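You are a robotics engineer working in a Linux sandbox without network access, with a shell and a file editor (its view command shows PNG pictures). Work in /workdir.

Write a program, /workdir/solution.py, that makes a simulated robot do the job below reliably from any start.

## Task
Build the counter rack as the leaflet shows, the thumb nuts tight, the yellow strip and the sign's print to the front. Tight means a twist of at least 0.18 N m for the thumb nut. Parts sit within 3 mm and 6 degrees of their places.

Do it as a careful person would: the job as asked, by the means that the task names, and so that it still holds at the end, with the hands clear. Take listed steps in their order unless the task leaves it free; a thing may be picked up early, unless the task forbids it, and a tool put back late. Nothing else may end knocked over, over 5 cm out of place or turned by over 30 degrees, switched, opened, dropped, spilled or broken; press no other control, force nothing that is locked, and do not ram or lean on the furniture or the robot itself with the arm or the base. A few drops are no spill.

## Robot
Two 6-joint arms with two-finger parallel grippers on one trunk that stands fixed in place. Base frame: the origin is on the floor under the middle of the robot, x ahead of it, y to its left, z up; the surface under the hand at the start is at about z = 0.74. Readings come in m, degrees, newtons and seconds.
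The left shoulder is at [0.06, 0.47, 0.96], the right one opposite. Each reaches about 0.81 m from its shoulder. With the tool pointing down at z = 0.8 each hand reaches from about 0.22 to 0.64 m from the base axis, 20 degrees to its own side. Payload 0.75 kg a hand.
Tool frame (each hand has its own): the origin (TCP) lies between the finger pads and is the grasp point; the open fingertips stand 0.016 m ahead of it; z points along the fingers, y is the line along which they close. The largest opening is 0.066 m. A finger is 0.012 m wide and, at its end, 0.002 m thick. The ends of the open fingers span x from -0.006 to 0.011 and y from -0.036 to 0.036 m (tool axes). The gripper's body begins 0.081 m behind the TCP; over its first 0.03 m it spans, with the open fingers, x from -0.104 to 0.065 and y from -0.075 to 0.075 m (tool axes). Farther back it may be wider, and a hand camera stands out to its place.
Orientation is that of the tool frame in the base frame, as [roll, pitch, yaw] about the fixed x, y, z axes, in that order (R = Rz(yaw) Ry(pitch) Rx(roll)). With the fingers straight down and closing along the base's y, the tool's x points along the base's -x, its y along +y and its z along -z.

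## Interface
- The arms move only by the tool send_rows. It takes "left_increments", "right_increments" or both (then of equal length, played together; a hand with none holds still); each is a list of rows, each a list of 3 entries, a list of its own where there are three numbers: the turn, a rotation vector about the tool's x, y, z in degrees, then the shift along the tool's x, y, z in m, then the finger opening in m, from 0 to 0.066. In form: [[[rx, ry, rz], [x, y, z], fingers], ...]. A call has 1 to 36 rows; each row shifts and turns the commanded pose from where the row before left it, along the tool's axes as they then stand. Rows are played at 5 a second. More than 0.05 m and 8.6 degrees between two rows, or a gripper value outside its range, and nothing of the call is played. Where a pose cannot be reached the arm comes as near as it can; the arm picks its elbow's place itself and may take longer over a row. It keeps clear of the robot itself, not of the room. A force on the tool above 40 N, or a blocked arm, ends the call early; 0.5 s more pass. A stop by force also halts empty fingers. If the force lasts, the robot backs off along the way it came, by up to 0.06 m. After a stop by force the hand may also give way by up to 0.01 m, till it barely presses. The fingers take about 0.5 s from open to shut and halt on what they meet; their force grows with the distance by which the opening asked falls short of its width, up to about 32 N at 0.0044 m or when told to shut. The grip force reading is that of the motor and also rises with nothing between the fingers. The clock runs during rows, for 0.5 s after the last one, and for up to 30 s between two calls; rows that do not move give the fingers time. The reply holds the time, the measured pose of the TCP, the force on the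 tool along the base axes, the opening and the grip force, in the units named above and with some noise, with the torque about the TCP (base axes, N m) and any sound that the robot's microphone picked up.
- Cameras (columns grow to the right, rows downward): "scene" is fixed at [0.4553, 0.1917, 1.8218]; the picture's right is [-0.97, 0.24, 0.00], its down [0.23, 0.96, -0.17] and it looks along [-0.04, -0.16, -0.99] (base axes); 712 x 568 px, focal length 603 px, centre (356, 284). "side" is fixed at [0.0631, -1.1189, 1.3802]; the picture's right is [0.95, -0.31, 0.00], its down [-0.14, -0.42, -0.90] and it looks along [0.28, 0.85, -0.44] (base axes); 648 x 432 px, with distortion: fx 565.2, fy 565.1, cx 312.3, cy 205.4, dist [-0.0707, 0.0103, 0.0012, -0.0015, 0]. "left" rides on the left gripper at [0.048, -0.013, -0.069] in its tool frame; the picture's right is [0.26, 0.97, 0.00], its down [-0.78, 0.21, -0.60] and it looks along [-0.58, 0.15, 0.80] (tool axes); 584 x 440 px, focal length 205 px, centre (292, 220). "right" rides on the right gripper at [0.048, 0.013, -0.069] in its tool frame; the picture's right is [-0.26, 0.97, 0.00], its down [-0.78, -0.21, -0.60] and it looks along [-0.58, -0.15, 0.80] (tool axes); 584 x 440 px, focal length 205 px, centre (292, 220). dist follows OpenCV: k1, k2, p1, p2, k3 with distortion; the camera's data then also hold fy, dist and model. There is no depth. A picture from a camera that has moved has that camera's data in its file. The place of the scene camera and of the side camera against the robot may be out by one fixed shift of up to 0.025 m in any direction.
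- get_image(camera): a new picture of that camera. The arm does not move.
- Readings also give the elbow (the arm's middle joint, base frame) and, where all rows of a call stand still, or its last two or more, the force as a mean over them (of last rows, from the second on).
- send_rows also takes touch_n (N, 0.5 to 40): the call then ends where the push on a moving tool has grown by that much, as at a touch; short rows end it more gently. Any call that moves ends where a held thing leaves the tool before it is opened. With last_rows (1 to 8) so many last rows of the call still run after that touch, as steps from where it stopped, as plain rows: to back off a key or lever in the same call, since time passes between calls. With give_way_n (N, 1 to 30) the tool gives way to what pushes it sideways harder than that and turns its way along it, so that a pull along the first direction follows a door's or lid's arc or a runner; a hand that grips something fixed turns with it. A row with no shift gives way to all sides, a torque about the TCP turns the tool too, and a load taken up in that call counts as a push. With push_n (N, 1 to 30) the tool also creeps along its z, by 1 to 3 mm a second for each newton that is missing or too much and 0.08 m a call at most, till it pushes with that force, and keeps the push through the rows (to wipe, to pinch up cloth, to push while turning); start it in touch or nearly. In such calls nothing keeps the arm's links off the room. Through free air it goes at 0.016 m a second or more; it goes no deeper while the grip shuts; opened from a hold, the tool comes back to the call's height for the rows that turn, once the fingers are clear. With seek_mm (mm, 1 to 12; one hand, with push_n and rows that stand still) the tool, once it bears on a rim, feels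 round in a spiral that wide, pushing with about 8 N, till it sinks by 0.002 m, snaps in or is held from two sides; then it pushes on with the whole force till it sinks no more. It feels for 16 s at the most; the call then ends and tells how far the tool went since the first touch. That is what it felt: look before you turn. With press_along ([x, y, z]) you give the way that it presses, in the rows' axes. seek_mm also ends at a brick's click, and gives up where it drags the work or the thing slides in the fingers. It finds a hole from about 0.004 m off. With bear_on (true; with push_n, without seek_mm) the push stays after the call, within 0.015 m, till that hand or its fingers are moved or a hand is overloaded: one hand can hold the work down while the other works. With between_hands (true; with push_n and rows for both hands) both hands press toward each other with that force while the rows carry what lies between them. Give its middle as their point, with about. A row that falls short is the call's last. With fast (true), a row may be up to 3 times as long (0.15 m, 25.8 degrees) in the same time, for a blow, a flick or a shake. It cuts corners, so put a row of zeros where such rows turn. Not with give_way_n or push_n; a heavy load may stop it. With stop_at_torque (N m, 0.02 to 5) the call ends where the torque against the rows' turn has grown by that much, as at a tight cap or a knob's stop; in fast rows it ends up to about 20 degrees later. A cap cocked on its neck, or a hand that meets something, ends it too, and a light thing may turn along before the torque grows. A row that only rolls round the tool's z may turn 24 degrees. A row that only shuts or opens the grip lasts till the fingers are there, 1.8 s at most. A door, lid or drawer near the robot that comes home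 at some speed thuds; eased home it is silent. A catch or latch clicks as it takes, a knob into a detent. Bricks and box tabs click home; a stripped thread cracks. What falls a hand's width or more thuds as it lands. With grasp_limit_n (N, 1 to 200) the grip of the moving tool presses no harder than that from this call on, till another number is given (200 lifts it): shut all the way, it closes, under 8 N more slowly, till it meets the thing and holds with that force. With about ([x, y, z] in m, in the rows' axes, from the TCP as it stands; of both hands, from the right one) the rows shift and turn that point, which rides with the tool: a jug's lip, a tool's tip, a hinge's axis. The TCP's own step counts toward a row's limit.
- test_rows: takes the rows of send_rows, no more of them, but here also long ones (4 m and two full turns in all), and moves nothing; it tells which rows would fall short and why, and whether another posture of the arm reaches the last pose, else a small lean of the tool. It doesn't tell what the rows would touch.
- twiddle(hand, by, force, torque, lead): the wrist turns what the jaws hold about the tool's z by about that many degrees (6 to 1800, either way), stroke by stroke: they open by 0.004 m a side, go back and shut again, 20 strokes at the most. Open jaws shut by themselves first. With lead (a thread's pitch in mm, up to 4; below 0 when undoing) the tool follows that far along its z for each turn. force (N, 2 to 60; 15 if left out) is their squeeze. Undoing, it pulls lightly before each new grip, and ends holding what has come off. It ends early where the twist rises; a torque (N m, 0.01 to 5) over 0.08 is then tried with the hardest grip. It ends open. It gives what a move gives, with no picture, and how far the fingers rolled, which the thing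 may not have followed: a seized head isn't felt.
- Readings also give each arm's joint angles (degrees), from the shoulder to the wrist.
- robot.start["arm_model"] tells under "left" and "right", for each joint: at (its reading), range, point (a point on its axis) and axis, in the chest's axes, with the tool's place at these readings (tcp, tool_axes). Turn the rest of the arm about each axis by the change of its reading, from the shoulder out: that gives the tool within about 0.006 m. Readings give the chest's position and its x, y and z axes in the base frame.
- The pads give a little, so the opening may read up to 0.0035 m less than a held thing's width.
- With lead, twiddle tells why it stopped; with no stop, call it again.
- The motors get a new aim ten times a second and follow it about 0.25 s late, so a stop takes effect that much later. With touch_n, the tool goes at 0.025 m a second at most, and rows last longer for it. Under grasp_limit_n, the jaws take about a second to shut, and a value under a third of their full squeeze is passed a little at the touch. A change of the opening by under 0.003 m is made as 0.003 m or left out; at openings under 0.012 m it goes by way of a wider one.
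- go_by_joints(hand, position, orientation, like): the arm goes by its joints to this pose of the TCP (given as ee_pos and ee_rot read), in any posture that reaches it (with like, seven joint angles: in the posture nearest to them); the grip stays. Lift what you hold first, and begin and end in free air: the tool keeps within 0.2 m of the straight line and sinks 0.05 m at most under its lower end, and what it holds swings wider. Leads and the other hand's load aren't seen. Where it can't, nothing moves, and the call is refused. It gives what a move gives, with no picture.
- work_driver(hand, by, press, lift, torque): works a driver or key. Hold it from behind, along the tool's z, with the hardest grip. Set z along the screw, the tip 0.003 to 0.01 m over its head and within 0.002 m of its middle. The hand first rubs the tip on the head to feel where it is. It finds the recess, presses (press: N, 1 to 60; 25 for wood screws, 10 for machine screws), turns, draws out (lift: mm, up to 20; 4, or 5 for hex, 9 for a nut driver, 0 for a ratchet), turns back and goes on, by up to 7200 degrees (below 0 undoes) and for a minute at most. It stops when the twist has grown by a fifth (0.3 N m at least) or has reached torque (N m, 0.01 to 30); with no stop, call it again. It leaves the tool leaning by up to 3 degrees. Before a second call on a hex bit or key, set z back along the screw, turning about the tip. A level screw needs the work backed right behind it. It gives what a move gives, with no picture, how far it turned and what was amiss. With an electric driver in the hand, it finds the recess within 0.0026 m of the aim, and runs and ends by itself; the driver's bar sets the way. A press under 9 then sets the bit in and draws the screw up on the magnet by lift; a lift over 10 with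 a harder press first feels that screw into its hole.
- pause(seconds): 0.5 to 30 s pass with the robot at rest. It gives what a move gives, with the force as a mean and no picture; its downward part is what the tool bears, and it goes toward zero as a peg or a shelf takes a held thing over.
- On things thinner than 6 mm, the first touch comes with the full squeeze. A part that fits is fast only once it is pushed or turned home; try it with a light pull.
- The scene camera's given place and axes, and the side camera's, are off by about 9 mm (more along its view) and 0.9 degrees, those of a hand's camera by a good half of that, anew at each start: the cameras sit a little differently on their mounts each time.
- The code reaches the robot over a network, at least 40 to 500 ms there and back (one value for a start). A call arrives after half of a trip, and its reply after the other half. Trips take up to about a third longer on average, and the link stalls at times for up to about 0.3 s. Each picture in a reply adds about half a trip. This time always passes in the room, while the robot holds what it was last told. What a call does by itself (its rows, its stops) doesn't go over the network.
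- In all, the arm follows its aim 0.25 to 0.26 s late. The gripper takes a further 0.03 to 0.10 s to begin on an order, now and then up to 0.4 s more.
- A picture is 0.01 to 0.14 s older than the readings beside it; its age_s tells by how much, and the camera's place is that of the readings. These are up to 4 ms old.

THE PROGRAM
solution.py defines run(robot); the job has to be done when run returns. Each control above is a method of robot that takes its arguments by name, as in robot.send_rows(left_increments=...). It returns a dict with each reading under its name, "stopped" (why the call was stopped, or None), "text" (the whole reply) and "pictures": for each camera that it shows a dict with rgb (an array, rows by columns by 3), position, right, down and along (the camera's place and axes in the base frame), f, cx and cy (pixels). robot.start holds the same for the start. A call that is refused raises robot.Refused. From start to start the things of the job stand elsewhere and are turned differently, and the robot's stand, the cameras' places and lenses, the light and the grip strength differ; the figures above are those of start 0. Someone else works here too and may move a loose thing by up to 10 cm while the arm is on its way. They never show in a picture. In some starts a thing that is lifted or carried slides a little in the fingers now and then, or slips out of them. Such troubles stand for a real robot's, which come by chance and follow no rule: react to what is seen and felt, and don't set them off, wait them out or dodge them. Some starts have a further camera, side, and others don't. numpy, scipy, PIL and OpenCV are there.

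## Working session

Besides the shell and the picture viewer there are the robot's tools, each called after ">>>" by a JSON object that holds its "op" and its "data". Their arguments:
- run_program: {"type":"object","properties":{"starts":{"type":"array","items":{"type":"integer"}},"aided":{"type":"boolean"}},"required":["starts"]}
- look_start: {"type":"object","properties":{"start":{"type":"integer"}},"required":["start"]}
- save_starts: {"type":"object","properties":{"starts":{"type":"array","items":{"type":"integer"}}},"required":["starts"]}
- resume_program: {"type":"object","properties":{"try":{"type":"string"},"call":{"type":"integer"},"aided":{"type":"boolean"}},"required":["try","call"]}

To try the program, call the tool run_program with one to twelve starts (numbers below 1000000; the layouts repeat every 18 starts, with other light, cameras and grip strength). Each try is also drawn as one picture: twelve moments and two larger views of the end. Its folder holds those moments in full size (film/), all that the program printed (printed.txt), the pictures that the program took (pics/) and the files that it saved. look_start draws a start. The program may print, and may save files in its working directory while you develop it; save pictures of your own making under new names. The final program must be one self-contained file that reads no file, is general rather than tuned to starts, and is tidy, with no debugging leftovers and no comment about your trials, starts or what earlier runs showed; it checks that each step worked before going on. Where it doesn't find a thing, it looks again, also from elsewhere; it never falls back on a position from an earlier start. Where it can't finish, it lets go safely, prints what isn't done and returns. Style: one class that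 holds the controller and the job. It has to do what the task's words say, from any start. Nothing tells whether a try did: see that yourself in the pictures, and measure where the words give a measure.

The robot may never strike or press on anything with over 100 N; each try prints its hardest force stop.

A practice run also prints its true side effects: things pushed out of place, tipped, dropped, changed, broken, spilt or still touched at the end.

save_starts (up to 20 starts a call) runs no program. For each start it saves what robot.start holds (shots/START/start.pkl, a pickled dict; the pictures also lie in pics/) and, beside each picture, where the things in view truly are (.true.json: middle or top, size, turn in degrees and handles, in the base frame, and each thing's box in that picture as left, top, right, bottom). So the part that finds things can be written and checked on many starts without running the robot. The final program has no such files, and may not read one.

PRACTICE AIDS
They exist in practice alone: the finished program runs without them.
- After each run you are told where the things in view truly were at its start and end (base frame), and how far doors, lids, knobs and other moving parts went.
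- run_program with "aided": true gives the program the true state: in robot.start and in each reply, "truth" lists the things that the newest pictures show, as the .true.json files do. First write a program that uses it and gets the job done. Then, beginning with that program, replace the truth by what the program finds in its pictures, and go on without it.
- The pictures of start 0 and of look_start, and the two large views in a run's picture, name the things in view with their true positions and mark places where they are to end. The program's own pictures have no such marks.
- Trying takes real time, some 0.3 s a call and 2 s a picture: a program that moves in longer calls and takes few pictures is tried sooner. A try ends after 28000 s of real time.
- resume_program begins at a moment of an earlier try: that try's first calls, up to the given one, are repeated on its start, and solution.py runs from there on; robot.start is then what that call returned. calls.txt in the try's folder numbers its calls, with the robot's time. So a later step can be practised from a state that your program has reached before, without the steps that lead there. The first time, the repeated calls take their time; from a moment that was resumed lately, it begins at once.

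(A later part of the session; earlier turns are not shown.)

```bash
cd /workdir/src; cat p4_styles.py p7_hands.py
```

```text
def nut_grip(lean):
    """The grip on a nut's head or, coming from its open end, on its neck; the lean is in degrees."""
    return gripping((0, 0, 0.024 if abs(lean) < 110 else 0.006), 0, lean * DEG)


def tipped(angles, height):
    """Turns about the x axis at a height."""
    return np.array([shift(z=height) @ turn(0, angle * DEG) @ shift(z=-height) for angle in angles])


# How each part is handled: its grips with their costs; the turns that leave it the same, and those that it
# may be taken in; the fingers' opening; the height from which it is viewed and to which it is lifted; its
# play in the fingers (mm, degrees); its feet, and how high they are above their seats when they enter.
AS_IT_IS = np.eye(4)[None]
ROUND = np.array([turn(2, angle * DEG) for angle in range(0, 360, 15)])
NUT_GRIP = gripping((PINCH[0], 0, NUT_HEAD))
SEARCH = [(0, 0)] * 2 + [(1.8 * MM * np.cos(k * DEG), 1.8 * MM * np.sin(k * DEG)) for k in (0, 180, 60, 240, 120, 300)]
SLOT_SEARCH = [(0, y * MM) for y in (0, 1.5, -1.5, 3, -3, 4.5, -4.5)]
ALONG_PADS, SLID = np.array([1, 0, 1, 0, 1, 0]), np.array([4, 1, 4, 2, 4, 1])
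SOCKET_GRIP, SOCKET_OPENING = 0.029, 0.044
STYLES = {
    "guard": SimpleNamespace(
        grips=[(0, gripping((0, 0, GUARD_BAR), yaw, lean * DEG, roll * DEG))
               for yaw in (0, np.pi) for lean in (0, -10, 10) for roll in (0, -6, 6, -12, 12)],
        spins=AS_IT_IS, takes=AS_IT_IS, width=2 * WIRE, opening=0.024, hover=0.07, lift=0.04, play=((2, 0.5, 1), (0.8, 1, 0.8)),
        feet=np.array([(x, 0, 0) for x, _ in PEGS]), entry=PEG_TOP - SEAT),
    "post": SimpleNamespace(
        grips=[(0, gripping((0, 0, 0.11 - max(0, lean - 30) * MM), 0, lean * DEG)) for lean in range(0, 70, 5)],
        spins=ROUND, takes=ROUND, width=2 * POST_RADIUS, opening=0.038, hover=0.06, lift=0.03, play=((1, 0.4, 1), (1, 1.5, 0.5)),
        feet=np.zeros((1, 3)), entry=SOCKET_TOP - SEAT),
    "pan": SimpleNamespace(
        grips=[(0, gripping((0, PAN_WALL / 2 - HALF_DEPTH, 0.0115), yaw, lean * DEG))
               for yaw in (0, np.pi) for lean in (0, -10, 10)],
        spins=AS_IT_IS, takes=tipped((0, -5, 5, -10), 0), width=PAN_WALL, opening=0.024, hover=0.08, lift=0.05,
        play=((2, 1, 2), (5, 2, 1.5)), feet=np.array([(x, y, 0) for x, y in SOCKETS]),
        entry=POST_TOP - POST_SHOULDER),
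    "nut": SimpleNamespace(
        grips=[(0.2 * (lean < 0), nut_grip(lean)) for lean in range(-175, 181, 5)],
        spins=ROUND, takes=ROUND, width=2 * NUT_RADIUS, opening=0.042, hover=0.05, lift=0.014, play=((1.5, 0.5, 1), (1.5, 2, 0.5)),
        feet=np.zeros((1, 3)), entry=0.004),
    "sign": SimpleNamespace(
        grips=[(10 * abs(x), gripping((x, 0, 0.066), yaw, lean * DEG))
               for x in (0, -0.03, 0.03) for yaw in (0, np.pi) for lean in (0, -12, 12, -24, 24, -34, 34)],
        spins=AS_IT_IS, takes=tipped((0, -4, 4, -8, 8, -11, 11), 0.01), width=SIGN_THICKNESS, opening=0.034, hover=0.06, lift=0.035,
        play=((2, 0.5, 1.5), (0.7, 1.5, 0.6)), feet=np.array([(-SIGN_HALF, 0, 0), (SIGN_HALF, 0, 0)]),
        entry=SLOT_TOP - PAN_FLOOR),
}
STYLES["pan"].takes = shift(y=-HALF_DEPTH) @ STYLES["pan"].takes @ shift(y=HALF_DEPTH)


def tilt_of(place):
    return angle_between(place[:3, 2], UP)


def flat_side_up(place):
    """The same round part, spun so that its y axis is level."""
    return place @ turn(2, heading(place[2, :2])) if tilt_of(place) > 10 * DEG else place


def resting_poses(spot, radius, height):
    """The ways in which a round part may rest at a spot: upright, on its head, or on its side."""
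    lying = [pose(spot + radius * UP) @ turn(2, yaw * DEG) @ turn(1, -np.pi / 2) @ shift(z=-height / 2)
             for yaw in range(0, 360, 30)]
    return [pose(spot), pose(spot + height * UP) @ turn(0, np.pi)] + lying

    # ---------------------------------------------------------------- handling

    def stance(self, hand, places, grip, opening, rise, ignore, limit=np.inf):
        """Of the places that a part may have, the best one for this grip, with its cost.

        The hand has to be clear of other things there and able to rise, with a margin unless it holds the part.
        """
        tools, best, margin = places @ grip, (limit, None), 0 if self.arms[hand].held else 3 * MM
        leans = np.arccos(np.clip(-tools[:, 2, 2], -1, 1)) / (30 * DEG) + 4 * np.abs(tools[:, 2, 1])
        for index in np.argsort(leans, kind="stable"):
            if leans[index] >= min(best[0], 2.4):
                break
            q = backward(hand, tools[index])
            cost = leans[index] + 0.3 * (q[5] / np.pi) ** 2 + 0.3 * q[3] ** 2
            lifted = [shift(z=z) @ tools[index] for z in (0, rise / 2, rise)]
            if cost < best[0] and all(reachable(hand, tool, REACH + 3 * MM - margin) for tool in lifted):
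                lifted += [self.raised(hand, tools[index], tools[index][2, 3] + z) for z in (0.06, 0.12)]
                gaps = self.clearances(hand, lifted, opening, [OTHER[hand], *ignore], loaded=False)
                cost += 30 * np.maximum(0, 0.015 - gaps).sum()
                if gaps.min() > margin - MM and cost < best[0]:
                    best = cost, places[index]
        return best if best[1] is not None else (np.inf, None)

    def choose_grip(self, hands, part, seats, rise, grips=None):
        """The hand and the grip that suit both the part's place and one of the seats, or None."""
        style, best = STYLES[part.kind], SimpleNamespace(cost=np.inf, hand=None)
        takes = (flat_side_up(part.place) if style.spins is ROUND else part.place) @ style.takes
        if not seats:
            return None
        puts = np.concatenate([seat @ style.spins for seat in seats])
        options = [(cost, np.arccos(np.clip(-(takes @ grip)[:, 2, 2].min(), -1, 1)) / (30 * DEG),
                    np.arccos(np.clip(-(puts @ grip)[:, 2, 2].min(), -1, 1)) / (30 * DEG), grip)
                   for cost, grip in grips or style.grips]
        for cost, least_take, least_put, grip in sorted(options, key=lambda option: sum(option[:3])):
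            for hand in hands:
                if cost + least_take + least_put >= best.cost or max(least_take, least_put) > 2.4:
                    break
                taking, take = self.stance(hand, takes, grip, style.opening, style.lift, [part],
                                           best.cost - cost - least_put)
                if take is not None:
                    putting, put = self.stance(hand, puts, grip, style.opening, rise, [part], best.cost - cost - taking)
                    if put is not None:
                        best = SimpleNamespace(cost=cost + taking + putting, hand=hand, grip=grip, seat=put,
                                               take=inverse(part.place) @ take)
        return best if best.hand else None

    def close_in(self, hand, tool, height):
        """Settles at a height above a pose and comes straight down to it."""
        self.move(hand, shift(z=height) @ tool)
        self.settle(hand, shift(z=height) @ tool, across=MM)
        self.move(hand, tool, 0.04)

    def reach_for(self, hand, part, grip):
        """Brings the open fingers round a part, after a look at it from just above."""
        style, tool = STYLES[part.kind], part.place @ grip
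        self.make_room(hand, tool[:3, 3])
        self.travel(hand, self.raised(hand, tool, tool[2, 3] + style.hover), style.opening)
        self.pinpoint(part, self.look(hand))
        self.close_in(hand, part.place @ grip, 0.012)

    def pinpoint(self, part, view):
        """Measures a part that is about to be gripped. The guard's shiny wire is measured along with its stand."""
        doubt, swivel = 3.5, 0 if STYLES[part.kind].spins is ROUND and part.place[2, 2] > 0.9 else 2
        if part is self.guard and part.carrier and self.sight(self.with_load(part.carrier), view, doubt, swivel).seen:
            doubt, swivel = 0.4, 0.4
        found = self.find([part], view, doubt, swivel, sway=2.5 * (part is self.guard))
        if not found.seen:
            self.forget(part)
            raise RuntimeError("the %s isn't where it was" % part.kind)
        part.place = found.place

    def check_grip(self, hand, part):
        if not 0.3 < self.opening(hand) / STYLES[part.kind].width < 1 + 0.005 / STYLES[part.kind].width:
            self.arms[hand].held = None
            self.forget(part)
            raise RuntimeError("the fingers don't hold the %s" % part.kind)

    def pick(self, part, choice):
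        """Takes a part with the chosen grip, lifts it and checks how it sits in the fingers."""
        hand, arm = choice.hand, self.arms[choice.hand]
        self.reach_for(hand, part, choice.take @ choice.grip)
        pinch = choice.grip @ pose(PINCH)
        offset = to_twist(inverse(self.tool(hand) @ pose(PINCH)) @ part.place @ choice.take @ pinch)
        self.set_grip(hand, 0)
        self.check_grip(hand, part)
        # The pads centre the part and turn it into their plane; only the guard's wire may stay rolled.
        offset *= ALONG_PADS + np.eye(6)[3] * (part is self.guard)
        arm.hold = arm.grasp = pose(PINCH) @ from_twist(offset) @ inverse(pinch)
        arm.held, part.carrier = part, None
        self.rise(hand, STYLES[part.kind].lift, 0.05)
        self.check_grip(hand, part)
        self.check_hold(hand, self.look(hand))

    def forget(self, part):
        """Notes that a part, and what it stood on, have to be looked for."""
        part.examined = (part.carrier or part).examined = False
        if part.kind == "nut":
            self.parts = without(self.parts, [part])

    def lose_part(self, hand):
        part, self.arms[hand].held = self.arms[hand].held, None
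        if part is not None:
            self.forget(part)

    def check_hold(self, hand, view, second=None, rack_doubt=None):
        """Measures how the held part sits in the fingers, in the hand's own view and perhaps the watcher's too.

        It is looked for where it was gripped, and farther off only if it has plainly slid along the pads. As far
        as the second view shows the rack to stand elsewhere, within its doubt, that goes into the hold as well.
        """
        arm, part, fits = self.arms[hand], self.arms[hand].held, []
        guess, screens = view.tool @ arm.grasp, self.others(hand, [part])
        play = spread(guess, view.tool @ pose(PINCH), *STYLES[part.kind].play)
        for basis in (play, play * SLID):
            targets = [target(view, part.outline, guess, np.pad(basis, ((0, 0), (0, 12 if second else 0))), screens)]
            if second:
                depth = np.r_[0.01 * apply(inverse(guess), second.camera[:3, 3]), 0, 0, 0][:, None]
                slack = combined(adjoint(guess, self.watched.place) @ self.watched.doubt, depth,
                                 spread(guess, guess, 0.3, 0.2))
                targets.append(target(second, part.outline, guess, np.hstack([basis, rack_doubt, slack]),
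                                      self.others(second.hand, [part])))
            fits.append(locate(*targets))
            if fits[0].share > 0.7:
                break
        found = fits[0]
        if fits[-1].merit > 1.25 * found.merit and fits[-1].share > 0.5:
            found = fits[-1]
            arm.grasp = arm.grasp @ from_twist(basis @ (found.state[:6] * ALONG_PADS))
        if found.count >= 15 and found.share >= 0.35:
            arm.hold = inverse(view.tool) @ found.place
            if second:
                arm.hold = arm.hold @ from_twist(rack_doubt @ found.state[6:12])
        part.place = self.tool(hand) @ arm.hold

    def post_watcher(self, hand, rack, seat):
        """Brings the other hand to where its camera sees the held part go onto its seat, if there is such a place."""
        arm, self.watcher, self.watched = self.arms[hand], OTHER[hand], None
        entry, feet = STYLES[arm.held.kind].entry, STYLES[arm.held.kind].feet
        marks = np.vstack([apply(seat, feet + (entry + z) * UP) for z in (0.004, arm.held.points[:, 2].max() / 2)])
        around = apply(rack[0].place, [(*socket, PLATE) for socket in SOCKETS] if arm.held is self.pan else PLATE * UP)
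        self.reserved = [solid for z in (0, entry + 0.04)
                         for solid in arm_solids(hand, shift(z=z) @ seat @ inverse(arm.hold))]
        try:
            goal = self.vantage(self.watcher, marks, 0.27 if arm.held is self.pan else 0.2, 0, 40, [arm.held, hand], 0, around)
        except RuntimeError:
            return
        finally:
            self.reserved = []
        self.travel(self.watcher, goal, OPEN)
        self.watched = self.find(rack, self.look(self.watcher, (5, 1.2)), 4, 1.5)
        if not self.watched.seen:
            raise RuntimeError("the rack isn't where it was")

    def watch(self, rack):
        """A view from the watching hand, with its camera set where it truly is against the rack."""
        view = self.look(self.watcher, (0.3, 0.1))
        reference = self.find(rack, view, 1, 0.3, self.watched.place)
        if reference.seen:
            self.watched = reference
        elif reference.count > 150 * reference.share:
            raise RuntimeError("the rack isn't where it was")
        view.camera = inverse(reference.change) @ view.camera
        return view

    def measure(self, hand, rack):
        """Updates where the rack is and how the held part sits in the fingers, from one or both cameras."""
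        arm, view = self.arms[hand], self.look(hand)
        found = self.sight(rack, view, self.rack_doubt, self.rack_doubt / 4)
        self.rack_doubt = min(np.hypot(0.8, norm(found.doubt[:2]).max() / MM), 4)
        if self.watched is not None:
            held = view.tool @ arm.grasp
            doubt = combined(adjoint(held, found.place) @ found.doubt, spread(held, held, (1, 0.5, 1), 0.2))
            self.check_hold(hand, view, self.watch(rack), doubt)
        elif found.seen:
            self.check_hold(hand, view)
        else:
            raise RuntimeError("the %s can't be seen against the rack" % arm.held.kind)

    def miss(self, part, seat):
        """How far a part's feet are beside and above their places, and how far it is tilted."""
        feet, local = STYLES[part.kind].feet, inverse(seat) @ part.place
        offsets = apply(local, feet) - feet
        return norm(offsets[:, :2]).max(), offsets[:, 2].max(), tilt_of(local)

    def lower(self, hand, depths, slack):
        """Lowers the tool to one depth after another, till a step leaves it behind by more than the slack."""
        start, top, behind = self.planned(hand), self.tool(hand)[2, 3], 0
        for depth in depths:
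            self.move(hand, shift(z=top - depth - start[2, 3]) @ start, 0.03, rest=2)
            before, behind = behind, self.tool(hand)[2, 3] - top + depth
            if behind > max(before + 0.0024, slack):
                break

    def insert(self, hand, rack, local):
        """Lowers the held part onto its seat, which is given in the frame of the rack's first part.

        If the part stays up on a rim, it is lifted and tried a little to one side.
        """
        arm, part = self.arms[hand], self.arms[hand].held
        style, self.rack_doubt = STYLES[part.kind], 4

        def over(seat, height):
            return shift(z=style.entry + height) @ rack[0].place @ seat @ inverse(arm.hold)

        high = self.raised(hand, over(local, 0.01), over(local, 0.05 if part is self.sign else 0.03)[2, 3])
        self.travel(hand, high, other_stays=self.watched is not None)
        for aside in SLOT_SEARCH if part is self.sign else SEARCH:
            seat = shift(*aside) @ local
            self.measure(hand, rack)
            for _ in range(4):
                self.move(hand, over(seat, 0.005), 0.05)
                self.settle(hand, over(seat, 0.005), arm.hold[:3, 3], angle=0.5 * DEG)
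                self.measure(hand, rack)
                beside, _, tilt = self.miss(part, rack[0].place @ seat)
                if beside < 1.1 * MM and tilt < 1.5 * DEG:
                    break
            start = self.planned(hand)
            self.lower(hand, (0.008, 0.012, 0.016, style.entry + 0.007), 0.0045)
            self.measure(hand, rack)
            beside, above, tilt = self.miss(part, rack[0].place @ local)
            if above < style.entry / 2 and beside < 4.5 * MM and tilt < 4.5 * DEG:
                return
            self.move(hand, self.raised(hand, start, start[2, 3] + 0.008), 0.05)
        raise RuntimeError("the %s doesn't go into its place" % part.kind)

    def let_go(self, hand, rise=0.05):
        arm = self.arms[hand]
        self.relax(hand)
        part, arm.held = arm.held, None
        part.place = self.tool(hand) @ arm.hold
        self.set_grip(hand, STYLES[part.kind].opening)
        if rise:
            self.rise(hand, rise)

    def set_down(self, hand, seat):
        """Puts the held part down on a flat spot."""
        arm, part = self.arms[hand], self.arms[hand].held
        tool = seat @ inverse(arm.hold)
        self.make_room(hand, seat[:3, 3])
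        self.travel(hand, self.raised(hand, tool, tool[2, 3] + 0.03))
        self.check_hold(hand, self.look(hand))
        self.move(hand, shift(z=0.012) @ seat @ inverse(arm.hold))
        self.move(hand, shift(z=-0.005) @ seat @ inverse(arm.hold), 0.03, rest=2)
        self.let_go(hand)
        part.place, part.examined = seat, False

    def free_spots(self, part, room):
        """Spots on the table and in the fitted pan with this much room round them."""
        spots = self.table_spots[distances(self.table_spots, footprints(without(self.parts, [part])), 1) > room]
        if self.pan.fitted and room < 0.05:
            inside = apply(self.pan.place, grid((-0.04, -0.02, 0, 0.02, 0.04), (-0.05, -0.02), [PAN_FLOOR]))
            nuts = solids_of(without(self.of_kind("nut"), [part]))
            spots = np.vstack([inside[distances(inside, nuts, 1) > 0.035], spots])
        return spots
```

```bash
cd /workdir/src; cat p5_control.py p6_survey.py
```

```text
class RackBuilder:
    """Controls both arms, measures with the cameras and does the job."""

    def __init__(self, robot):
        self.robot = robot
        self.reading = robot.start
        self.arms = {}
        for hand in HANDS:
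            self.arms[hand] = SimpleNamespace(grip=OPEN, offset=np.zeros(6), rated_mount=None, mount=None,
                                              held=None, hold=None, grasp=None)
            self.lose_aim(hand)
        self.scene_fix = self.table_edge = self.table_spots = self.watcher = self.watched = self.rack_doubt = None
        self.reserved = []
        self.base, self.pan, self.leaflet, post_board, sign_board = self.parts = [
            make_part(kind, np.eye(4)) for kind in ("base", "pan", "leaflet", "post board", "sign board")]
        self.guard = make_part("guard", shift(0, STAND_Y, BOARD), sign_board)
        self.sign = make_part("sign", shift(0, HOLDER_Y, BOARD), sign_board)
        self.parts += [self.guard, self.sign] + [make_part("post", shift(x, y, BOARD), post_board) for x, y in CUPS]

    # ---------------------------------------------------------------- readings

    def read_pose(self, hand):
        rotation = Rotation.from_euler("xyz", self.reading[hand + "_ee_rot"], degrees=True)
        return pose(self.reading[hand + "_ee_pos"], rotation.as_matrix())

    def read_joints(self, hand):
        return backward(hand, self.read_pose(hand))

    def joints(self, hand):
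        return self.read_joints(hand) + self.arms[hand].offset

    def tool(self, hand):
        return forward(hand, self.joints(hand))

    def opening(self, hand):
        return self.reading[hand + "_opening"]

    # ---------------------------------------------------------------- moving

    def rows_to(self, hand, aim, pieces):
        """Rows that take the commanded pose to these joint aims, rounded as the robot rounds them."""
        arm, rows = self.arms[hand], []
        for left in range(pieces, 0, -1):
            step = to_twist(inverse(arm.command) @ forward(hand, aim)) / left
            turning, shifting = np.round(step[3:] / DEG, 2), np.round(step[:3], 4)
            rows.append([turning.tolist(), shifting.tolist(), arm.grip])
            arm.command = arm.command @ from_twist(np.r_[shifting, turning * DEG])
        arm.aim = np.array(aim)
        return rows

    def rows_along(self, aims):
        """Rows that take one or both arms through lists of joint aims."""
        rows = {hand: [] for hand in aims}
        for targets in zip(*aims.values()):
            steps = np.array([to_twist(inverse(self.arms[hand].command) @ forward(hand, aim))
                              for hand, aim in zip(aims, targets)])
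            pieces = 1 + int(max(norm(steps[:, :3]).max() / 0.049, norm(steps[:, 3:]).max() / (8.4 * DEG)))
            for hand, aim in zip(aims, targets):
                rows[hand] += self.rows_to(hand, aim, pieces)
        return rows

    def rows_still(self, hand, count, opening=None):
        """Rows that leave the arm at rest and may open or shut the fingers."""
        arm = self.arms[hand]
        arm.grip = arm.grip if opening is None else opening
        return [[[0, 0, 0], [0, 0, 0], arm.grip]] * count

    def rows_roll(self, hand, angle, step):
        """Rows that only roll the tool, in steps of at most this size."""
        arm, count = self.arms[hand], 1 + int(abs(angle) / step)
        degrees = round(float(angle / count / DEG), 2)
        rolled = np.eye(6)[5] * count * degrees * DEG
        arm.command, arm.aim, arm.goal = arm.command @ turn(2, rolled[5]), arm.aim + rolled, arm.goal + rolled
        return [[[0, 0, degrees], [0, 0, 0], arm.grip]] * count

    def send(self, rows, **options):
        """Plays each hand's rows and tells whether they got to their end; a stop not asked for is a fault."""
        for first in range(0, max(map(len, rows.values())), 36):
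            chunk, played = {hand + "_increments": part[first:first + 36] for hand, part in rows.items()}, False
            try:
                self.reading = self.robot.send_rows(**chunk, **options)
                stop = self.reading["stopped"] or ""
                played = not stop and not any("out of reach" in key for key in self.reading)
            finally:
                for hand in () if played else rows:
                    self.lose_aim(hand)
            if "left the tool" in stop:
                for hand in rows:
                    if hand + " hand" in stop or len(rows) == 1:
                        self.lose_part(hand)
            if stop and not ("stop_at_torque" in options and "torque" in stop):
                raise RuntimeError(stop)
            if not played:
                return False
        return True

    def play(self, aims, rest=0):
        return self.send({hand: rows + self.rows_still(hand, rest) for hand, rows in self.rows_along(aims).items()})

    def lose_aim(self, hand):
        """After a call that left the commanded pose unknown, takes it to be where the arm rests."""
        arm = self.arms[hand]
        arm.goal, arm.way, arm.bias, arm.aim_known = self.joints(hand), np.zeros(6), np.zeros(6), False
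        arm.aim = self.aim_for(hand, arm.goal)
        arm.command = forward(hand, arm.aim)

    def regain_aim(self, hand):
        """Lets the robot's own planner take up the aim, which makes the commanded pose known again."""
        arm = self.arms[hand]
        angles = Rotation.from_matrix(arm.command[:3, :3]).as_euler("xyz", degrees=True)
        self.reading = self.robot.go_by_joints(hand=hand, position=arm.command[:3, 3].tolist(),
                                               orientation=angles.tolist())
        arm.aim_known = not self.reading["stopped"]

    def aim_for(self, hand, q):
        arm = self.arms[hand]
        return q - arm.offset + lag(q, arm.way) + arm.bias

    def aims_along(self, paths, speed):
        """Aims for paths of true joint angles, easing in and out and leading each joint by its friction."""
        effort = 1e-9
        for hand, path in paths.items():
            tools = [forward(hand, q) for q in path]
            steps = np.array([to_twist(inverse(a) @ b) for a, b in zip(tools, tools[1:])])
            effort = np.maximum(effort, np.maximum(norm(steps[:, :3]) / (0.2 * speed), norm(steps[:, 3:]) / (8 * DEG)))
        done = np.r_[0, np.cumsum(effort)]
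        count = int(done[-1]) + 3
        pace = np.minimum(1, np.minimum(np.arange(1, count + 1) / 2, np.arange(count, 0, -1) / 3))
        aims = {hand: [] for hand in paths}
        for hand, path in paths.items():
            arm = self.arms[hand]
            for mark in np.cumsum(pace) / pace.sum() * done[-1]:
                q = np.array([np.interp(mark, done, column) for column in np.transpose(path)])
                arm.way = np.clip(arm.way + (q - arm.goal) / (0.06 * DEG), -1, 1)
                arm.goal = q
                aims[hand].append(self.aim_for(hand, q))
        return aims

    def follow(self, paths, speed=0.2, rest=1):
        return self.play(self.aims_along(paths, speed), rest)

    def planned(self, hand):
        """The pose that the tool was last sent to."""
        return forward(hand, self.arms[hand].goal)

    def straight(self, hand, goal):
        start = self.planned(hand)
        count = 2 + int(norm(to_twist(inverse(start) @ goal) * [1, 1, 1, 0.15, 0.15, 0.15]) / 0.01)
        return [backward(hand, blend(start, goal, share)) for share in np.linspace(0, 1, count)]

    def move(self, hand, goal, speed=0.08, rest=1):
        return self.follow({hand: self.straight(hand, goal)}, speed, rest)

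    def rise(self, hand, height, speed=0.08):
        self.move(hand, self.raised(hand, self.planned(hand), self.planned(hand)[2, 3] + height), speed)

    def settle(self, hand, goal, point=PINCH, across=0.7 * MM, angle=0.8 * DEG):
        """Brings a point of the tool frame to where the goal has it.

        The joints stick, so small nudges don't work. The arm backs off upwards and comes again with
        every joint turning, which repeats well, and takes the last miss into account.
        """
        arm, q = self.arms[hand], backward(hand, goal)
        weights = 1 / np.array([across, across, 2 * MM, angle, angle, angle])
        rates = jacobian(hand, q, apply(goal, point)) * weights[:, None]
        run = q - backward(hand, self.raised(hand, goal, goal[2, 3] + 0.008))
        limit = (3 if arm.held else 1.2) * DEG

        def miss(target):
            tool = self.tool(hand)
            return np.r_[apply(target, point) - apply(tool, point), to_twist(target @ inverse(tool))[3:]] * weights

        for attempt in range(6):
            error = miss(goal)
            if max(norm(error[:2]), abs(error[2]), norm(error[3:])) < 1 + 0.15 * attempt:
                if norm(q - arm.goal) > 1e-6:
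                    arm.bias, arm.goal = arm.bias + arm.goal - q, q
                return True
            way = np.where(np.abs(run) > 0.1 * DEG, np.sign(run), np.where(arm.way < 0, -1, 1))
            step = np.linalg.solve(rates.T @ rates + np.eye(6) / DEG ** 2, rates.T @ miss(self.planned(hand)))
            arm.bias = np.clip(arm.bias + (0.9 if attempt < 2 else 0.6) * step * (arm.way == way), -limit, limit)
            start = q - way * np.maximum(np.abs(run), 0.45 * DEG)
            aims = [aim for leg in ([arm.goal, start], [start, q]) for aim in self.aims_along({hand: leg}, 0.03)[hand]]
            if not self.play({hand: aims}, rest=2):
                break
        return False

    def pressing_aim(self, hand, force):
        """The aim that leads the joints by as much as makes the tool press with this force."""
        arm = self.arms[hand]
        lead = jacobian(hand, arm.goal, self.planned(hand)[:3, 3])[:3].T @ force / STIFFNESS
        return arm.goal - arm.offset + lag(arm.goal, np.clip(lead / (0.3 * DEG), -1, 1)) + arm.bias + lead

    def relax(self, hand):
        """Takes the aim back to where the arm stands, so that it presses no more."""
        arm = self.arms[hand]
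        arm.goal, arm.way = self.joints(hand), np.zeros(6)
        self.play({hand: np.linspace(arm.aim, self.aim_for(hand, arm.goal), 4)[1:]})

    def set_grip(self, hand, opening):
        self.send({hand: self.rows_still(hand, 2, opening)})

    # ---------------------------------------------------------------- keeping clear

    def others(self, hand, ignore):
        """The solids of the trunk, of all parts but these and of the hands but this one."""
        for holder, arm in self.arms.items():
            if arm.held:
                arm.held.place = self.tool(holder) @ arm.hold
        hands = [other for other in HANDS if other != hand and other not in ignore]
        return (TRUNK_SOLIDS + solids_of(without(self.parts, ignore)) + self.reserved
                + [solid for other in hands for solid in arm_solids(other, self.tool(other))])

    def clearances(self, hand, tools, opening, ignore=(), loaded=True):
        """How far the hand, with what it holds, is from everything else at each of these poses."""
        arm, points = self.arms[hand], hand_points(opening)
        if arm.held and loaded:
            points = np.vstack([points, apply(arm.hold, arm.held.points)])
        swept = np.vstack([part for tool in tools for part in (apply(tool, points), forearm_points(hand, tool))])
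        gaps = distances(swept, TABLE_SOLIDS + self.others(hand, [arm.held, *ignore]), 0.05).reshape(len(tools), -1)
        return (gaps - np.r_[0.04 * np.clip(-points[:, 2], 0, 0.1), np.zeros(len(FOREARM_POINTS))]).min(1)

    def raised(self, hand, tool, height):
        """The pose lifted to a height and drawn towards the shoulder as far as the reach demands."""
        lifted = shift(z=max(0, height - tool[2, 3])) @ tool
        wrist = to_wrist(hand, lifted)
        reach = max(REACH - 0.01, norm(to_wrist(hand, tool)))
        excess = norm(wrist[:2]) - np.sqrt(max(reach ** 2 - wrist[2] ** 2, 0.01))
        return shift(*(-max(excess, 0) * unit(wrist[:2]))) @ lifted

    def route(self, hand, start, goal, height):
        up, down = ([backward(hand, self.raised(hand, tool, z))
                     for z in np.linspace(tool[2, 3], height, 1 + max(0, int((height - tool[2, 3]) / 0.01)))]
                    for tool in (start, goal))
        count = 2 + int(np.abs(up[-1] - down[-1]).max() / (3 * DEG))
        return up + list(np.linspace(up[-1], down[-1], count)) + down[::-1]

    def best_route(self, hand, goal, opening):
        """The lowest route that keeps clear of everything known, and by how much it falls short of that."""
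        start, routes = self.planned(hand), []
        for height in np.r_[0, np.arange(min(start[2, 3], goal[2, 3]) + 0.02, 1.12, 0.02)]:
            path = self.route(hand, start, goal, height)
            tools = np.array([forward(hand, q) for q in path])
            gaps = self.clearances(hand, tools, opening)
            # Near its ends a route may pass closer to things, as far as the ends themselves do.
            needed = np.min([max(gaps[end], 0) - 3 * MM + 0.4 * norm(tools[:, :2, 3] - tools[end, :2, 3])
                             + 0.04 * norm(tools[:, :3, 0] - tools[end, :3, 0]) for end in (0, -1)], 0)
            needed[:4] = np.minimum(needed[:4], gaps[0] - 3 * MM)
            routes.append(((np.minimum(needed, 0.025) - gaps).max(), path))
            if routes[-1][0] <= 0:
                break
        return min(routes, key=lambda route: route[0])

    def travel(self, hand, goal, grip=None, rest=2, other_stays=False):
        """Goes to a pose through free air; the other hand makes way if need be, unless it has to stay."""
        arm, opening = self.arms[hand], max(self.opening(hand), grip or 0)
        lack, path = self.best_route(hand, goal, opening)
        if lack > 0 and not other_stays and self.park(OTHER[hand], other_stays=True):
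            lack, path = self.best_route(hand, goal, opening)
        if lack > 0.012:
            raise RuntimeError("the %s hand has no clear way" % hand)
        if not arm.aim_known:
            self.regain_aim(hand)
        if not arm.held:
            arm.bias = np.zeros(6)
        arm.grip = arm.grip if grip is None else grip
        if not self.follow({hand: path}, rest=rest):
            raise RuntimeError("the %s arm fell short on its way" % hand)

    def park(self, hand, other_stays=False):
        """Takes a hand out to its side; tells whether it had to move."""
        aside = pointing(hand, (0.3, 0.68 * SIDE[hand], 1.05), np.pi)
        away = norm(aside[:3, 3] - self.tool(hand)[:3, 3]) > 0.04
        if away:
            self.travel(hand, aside, rest=0, other_stays=other_stays)
        return away

    def make_room(self, hand, spot):
        """Parks the other hand if it is near a spot where this one is to work."""
        if norm((self.tool(OTHER[hand])[:3, 3] - spot)[:2]) < 0.36:
            self.park(OTHER[hand])

    # ---------------------------------------------------------------- seeing
< truncated lines 285-302 >
...     """A clear pose from which the hand's camera sees all the points, with what is around them in its picture.

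        It comes as near as it can to this distance, heading (from the shoulder's side) and lean, in degrees.
        """
        points = np.reshape(points, (-1, 3))
        framed = np.vstack([points, np.reshape(around, (-1, 3))])
        centre, screens = framed.mean(0), self.others(hand, ignore)
        inward = heading(SHOULDER[hand] - centre) + aside * DEG
        options = grid((0, 0.03, 0.06, 0.1), (0, 30, -30, 60, -60, 90, -90, 180), np.arange(0, 80, 8),
                       (0, 20, -20, 40, -40, 65, -65))
        costs = np.abs(options - [0, 0, lean, 0]) @ [30, 1 / 40, 1 / 12, 1 / 45]
        for farther, spin, tilt, swing in options[np.argsort(costs, kind="stable")]:
            spot = LENS + (span + farther) * np.array([-0.16, 0, 1])
            tool = (pose(centre) @ turn(2, inward + swing * DEG) @ turn(1, tilt * DEG)
                    @ turn(2, (yaw + spin - swing) * DEG) @ turn(0, np.pi) @ pose(-spot))
            x, y, z = (apply(inverse(tool), framed) - LENS).T
            if ((x < 0.14 * z) & (x > -0.5 * z) & (np.abs(y) < 0.6 * z)).all() and reachable(hand, tool, REACH - 0.012):
                eye = apply(tool, LENS)
                covered = hidden(points + 0.016 * unit(eye - points), eye, screens).any()
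                if not covered and self.clearances(hand, [tool], OPEN, [h for h in ignore if h in HANDS]) > 0.025:
                    return tool
        raise RuntimeError("the %s hand can't get a view" % hand)

    def find_mount(self, view):
        """Finds from the fingers' outline how the camera sits on the hand."""
        arm = self.arms[view.hand]
        view.camera, view.free = arm.rated_mount, np.ones_like(view.free)
        fingers = [target(view, lambda eye: finger_outline(view.opening), np.eye(4),
                          spread(np.eye(4), arm.rated_mount, 5, 0.35))]
        found = fit(fingers, seek(fingers, scales=(10, 7, 5, 3, 2, 1.5)))
        if found.share < 0.6:
            raise RuntimeError("the %s fingers aren't seen" % view.hand)
        arm.mount = inverse(found.place) @ arm.rated_mount
        arm.fingers = (arm.mount, found.information)
        view.camera, view.slopes = view.tool @ arm.mount, {}
        mask_fingers(view, view.tool, view.opening)

    def solve_offsets(self, base, sightings):
        """Fits joint offsets, camera mounts and the base's place to views of the base; gives the misfits."""
        def root(information, floor):
            return np.linalg.inv(np.linalg.cholesky(np.linalg.inv(information + np.eye(6)) + floor @ floor.T))

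        def unpack(x):
            for i, hand in enumerate(HANDS):
                arm = self.arms[hand]
                arm.offset = x[12 * i:12 * i + 6]
                if arm.rated_mount is not None:
                    arm.mount = arm.rated_mount @ from_twist(x[12 * i + 6:12 * i + 12])
            base.place = shift(*x[24:27]) @ first @ turn(2, x[27])

        def residuals(x):
            unpack(x)
            terms = [weight @ to_twist(inverse(seen) @ inverse(forward(hand, q + self.arms[hand].offset)
                                                               @ self.arms[hand].mount) @ base.place)
                     for (hand, q, seen, _), weight in zip(sightings, weights)]
            terms += [weight @ to_twist(self.arms[hand].fingers[0] @ inverse(self.arms[hand].mount))
                      for hand, weight in finger_weights.items()]
            return np.r_[np.ravel(terms), x / scale]

        first = level(base.place, TABLE)
        scale = np.r_[np.tile(np.r_[[1.5 * DEG] * 6, [5 * MM] * 3, [0.35 * DEG] * 3], 2), 0.02, 0.02, 0.001, 0.1]
        weights = [root(information, spread(seen, np.eye(4), 0.5, 0.1)) for _, _, seen, information in sightings]
        finger_weights = {hand: root(self.arms[hand].fingers[1], spread(np.eye(4), np.eye(4), 0.3, 0.15))
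                          for hand in {sighting[0] for sighting in sightings}}
        solution = least_squares(residuals, np.zeros(28), x_scale=scale, loss="soft_l1", f_scale=2)
        return norm(residuals(solution.x)[:6 * len(sightings)].reshape(-1, 6))

    def calibrate(self, base):
        """Views the base from several sides with each hand to learn where the hands truly are."""
        sightings = []
        for hand in HANDS:
            for k, (roll, span, tilt) in enumerate(((0, 0.27, 0), (70, 0.22, 0), (140, 0.25, 16), (-90, 0.24, 8))):
                self.travel(hand, self.vantage(hand, base.place[:3, 3], span, SIDE[hand] * roll, tilt, [base]), OPEN)
                view = self.look(hand)
                if k == 0:
                    self.find_mount(view)
                doubt = (10, 2.2) if k == 0 else (5, 1.2)
                basis = np.hstack([spread(base.place, view.camera, *doubt),
                                   spread(base.place, base.place, (doubt[0], doubt[0], 0), (0, 0, doubt[1]))])
                found = locate(target(view, base.outline, base.place, basis, self.others(hand, [base])))
                if found.share > 0.45 and found.count > 80:
                    sightings.append((hand, view.joints, inverse(view.camera) @ found.place, found.information))
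                    self.solve_offsets(base, sightings)
                    self.arms[hand].goal = self.joints(hand)
            self.park(hand)
            if sum(sighting[0] == hand for sighting in sightings) < 3:
                raise RuntimeError("the %s hand doesn't see the base" % hand)


    # ---------------------------------------------------------------- finding things

    def of_kind(self, kind):
        return [part for part in self.parts if part.kind == kind]

    def with_load(self, part):
        return [part] + [other for other in self.parts if other.carrier is part]

    def shift_parts(self, parts, change):
        for part in parts:
            part.place = change @ part.place

    def find(self, parts, view, doubt, swivel, guess=None, sway=0):
        """Fits resting parts as one to a view; they may be this far (mm, degrees) from where they are expected."""
        guess = parts[0].place if guess is None else guess
        basis = combined(spread(guess, pose(guess[:3, 3]), (doubt, doubt, 1.5), (0.2, 0.2, swivel)),
                         spread(guess, guess @ shift(z=0.012), 0, (sway, 0, 0)))
        if parts[0].kind in FLAT:
            basis = combined(basis, spread(guess, view.camera, *view.doubt))
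        found = locate(target(view, joined(parts), guess, basis, self.others(view.hand, parts)))
        found.seen = found.count >= 8 and found.share >= (0.45 if found.count >= 15 else 0.7)
        if not found.seen:
            found.place, found.doubt = guess, basis
        found.change = found.place @ inverse(parts[0].place)
        return found

    def sight(self, parts, view, doubt, swivel):
        """Measures resting parts and takes along what they carry or are fitted to."""
        found, main = self.find(parts, view, doubt, swivel), parts[0]
        self.shift_parts(self.with_load(self.base if main is self.pan and main.fitted else main), found.change)
        return found

    def overhead(self):
        picture = self.picture("scene")
        fix, doubt = (np.eye(4), (12, 0.3)) if self.scene_fix is None else (self.scene_fix, (3, 0.3))
        view = make_view(picture, fix @ camera_pose(picture))
        view.hand, view.doubt = None, doubt
        return view

    def overviews(self):
        """Views of the table: from the scene camera, and then, if more are wanted, from each hand."""
        for hand in HANDS:
            self.park(hand)
        yield self.overhead()
        for hand in HANDS[::-1]:
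            for side in (0.3, 0.05):
                if self.arms[hand].held is None:
                    self.travel(hand, pointing(hand, (0.36, side * SIDE[hand], 1.06), 0, 20 * DEG)
                                @ turn(2, -SIDE[hand] * np.pi / 4), OPEN)
                    yield self.look(hand)
            self.park(hand)

    def search_flat(self, part, view, taken):
        """The best fit of a flat thing with its load to the rectangles in a view that are like it."""
        top = self.pan if part is self.base and self.pan.fitted else part
        contrast, step, edge = FLAT[top.kind]
        plan, half = make_plan(view, TABLE + top.place[2, 3] - part.place[2, 3] + edge), part.solids[0].half[:2]
        fits = []
        while len(fits) < 6 and not any(found.share > 0.66 for found in fits):
            place = best_rectangle(plan, contrast, step, half, taken)
            taken = taken + footprint(place, half)
            fits += [self.find(self.with_load(part), view, 5, 2, guess) for guess in (place, place @ turn(2, np.pi))]
        return fits

    def spot_flats(self, parts, view):
        """Looks for flat things where they were, and else all over the view; gives those that aren't found."""
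        fits = [[self.find(self.with_load(part), view, 6, 2)] if part.place[2, 3] > TABLE / 2 else [] for part in parts]
        taken, missing = footprint(self.leaflet.place @ shift(y=0.15), (0.21, 0.15)), []
        for part, options in sorted(zip(parts, fits), key=lambda pair: not any(found.share > 0.66 for found in pair[1])):
            if not any(found.share > 0.66 for found in options):
                options += self.search_flat(part, view, taken)
            best = max(options, key=lambda found: found.merit)
            if best.share < 0.55:
                missing.append(part)
                continue
            self.shift_parts(self.with_load(part), level(best.place, TABLE) @ inverse(part.place))
            part.examined, taken = False, taken + footprint(part.place, part.solids[0].half)
        return missing

    def floor_at(self, view, pixel, above):
        """The spot on the table or on a flat thing that has something this far above it at a pixel."""
        spots = [on_plane(view, pixel, TABLE + above) - above * UP]
        for part in self.parts:
            if part.kind in FLAT:
                plate = part.solids[0].half
                spot = on_plane(view, pixel, part.place[2, 3] + 2 * plate[2] + above) - above * UP
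                if (np.abs(apply(inverse(part.place), spot)) < plate)[:2].all():
                    spots.append(spot)
        return max(spots, key=lambda spot: spot[2])

    def spot_nuts(self, view):
        """Takes red patches of a nut's size that nothing known accounts for to be the missing nuts."""
        eye = view.camera[:3, 3]
        for area, pixel in red_spots(view):
            spot = self.floor_at(view, pixel, NECK_HEIGHT)
            middle = spot + NECK_HEIGHT * UP
            size = np.sqrt(area) * norm(middle - eye) / view.focal
            known = solids_of(self.of_kind("nut") + [self.sign, self.leaflet])
            if (len(self.of_kind("nut")) < 4 and 0.015 < size < 0.05 and reachable_spot(spot)
                    and not hidden((middle + 0.02 * unit(middle - eye))[None], eye, known, 6 * MM)[0]):
                self.parts.append(make_part("nut", pose(spot)))

    def survey(self):
        """Finds the flat things with their loads, and the nuts that aren't known."""
        missing = [part for part in self.parts if part.kind in FLAT and not part.fitted
                   and all(arm.held is not part for arm in self.arms.values())]
        self.parts = [part for part in self.parts if part.kind != "nut" or part.examined or part.carrier]
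        for view in self.overviews():
            if view.hand is None:
                plan = make_plan(view, TABLE)
                self.table_edge, self.table_spots = table_edge(plan), table_spots(plan)
                self.leaflet.place = leaflet_place(plan, self.table_edge)
            missing = self.spot_flats(missing, view)
            self.spot_nuts(view)
            if not missing and len(self.of_kind("nut")) == 4:
                break
        if missing:
            raise RuntimeError("the %s isn't found" % missing[0].kind)

    def get_bearings(self):
        """Surveys the table, calibrates the hands on the base, and the scene camera after them."""
        self.scene_fix = None
        self.survey()
        surveyed, rest = self.base.place, without(self.parts, [self.base])
        self.calibrate(self.base)
        found = self.find([self.base], self.overhead(), 3, 1, surveyed)
        if not found.seen:
            raise RuntimeError("the base has been moved")
        self.scene_fix = inverse(found.change)
        self.shift_parts(rest, self.base.place @ inverse(surveyed))
        self.survey()

    def nearer_hand(self, part):
        return min(HANDS, key=lambda hand: norm(part.place[:3, 3] - SHOULDER[hand]))

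    def close_look(self, part, span, lean, aside=0):
        """A view of a part from the hand that is nearer to it."""
        hand, middle = self.nearer_hand(part), apply(part.place, part.points.mean(0))
        self.make_room(hand, middle)
        self.travel(hand, self.vantage(hand, middle, span, 0, lean, self.with_load(part), aside), OPEN)
        return self.look(hand)

    def examine(self, part):
        """Takes a close look at a flat thing or the sign, to measure it and to tell its front from its rear."""
        if part.examined:
            return
        parts, view = self.with_load(part), self.close_look(part, 0.22, 32)
        found = max((self.find(parts, view, 6, 2, part.place @ turn(2, yaw)) for yaw in (0, np.pi)),
                    key=lambda option: option.merit)
        if not found.seen:
            raise RuntimeError("the %s isn't where it was" % part.kind)
        self.shift_parts(parts, found.change)
        part.examined = True

    def examine_nut(self, nut):
        """Looks at a nut from above and from the side to learn how it lies."""
        if nut.examined:
            return
        views = [self.close_look(nut, 0.15, 8), self.close_look(nut, 0.15, 40, 50)]
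        middle, options = apply(nut.place, (0, 0, NUT_HEIGHT / 2)), []
        spot = self.floor_at(views[0], project(views[0], middle), NUT_HEIGHT / 2)
        for guess in resting_poses(spot, NUT_RADIUS, NUT_HEIGHT):
            centre = pose(apply(guess, (0, 0, NUT_HEIGHT / 2)))
            turns = (8, 8, 12) if abs(guess[2, 2]) < 0.5 else (0.5, 0.5, 0)
            fits = [locate(target(view, nut.outline, guess, spread(guess, centre, (5, 5, 2.5), turns),
                                  self.others(view.hand, [nut]))) for view in views]
            axes = [found.place[:3, 2] for found in fits]
            options.append((sum(found.share for found in fits) - angle_between(*axes) - 0.1 * (turns[0] > 1),
                            blend(fits[0].place, fits[1].place, 0.5)))
        score, place = max(options, key=lambda option: option[0])
        if score < 0.9:
            self.parts = without(self.parts, [nut])
            raise RuntimeError("a nut isn't where it was")
        nut.place, nut.examined = place, True
```

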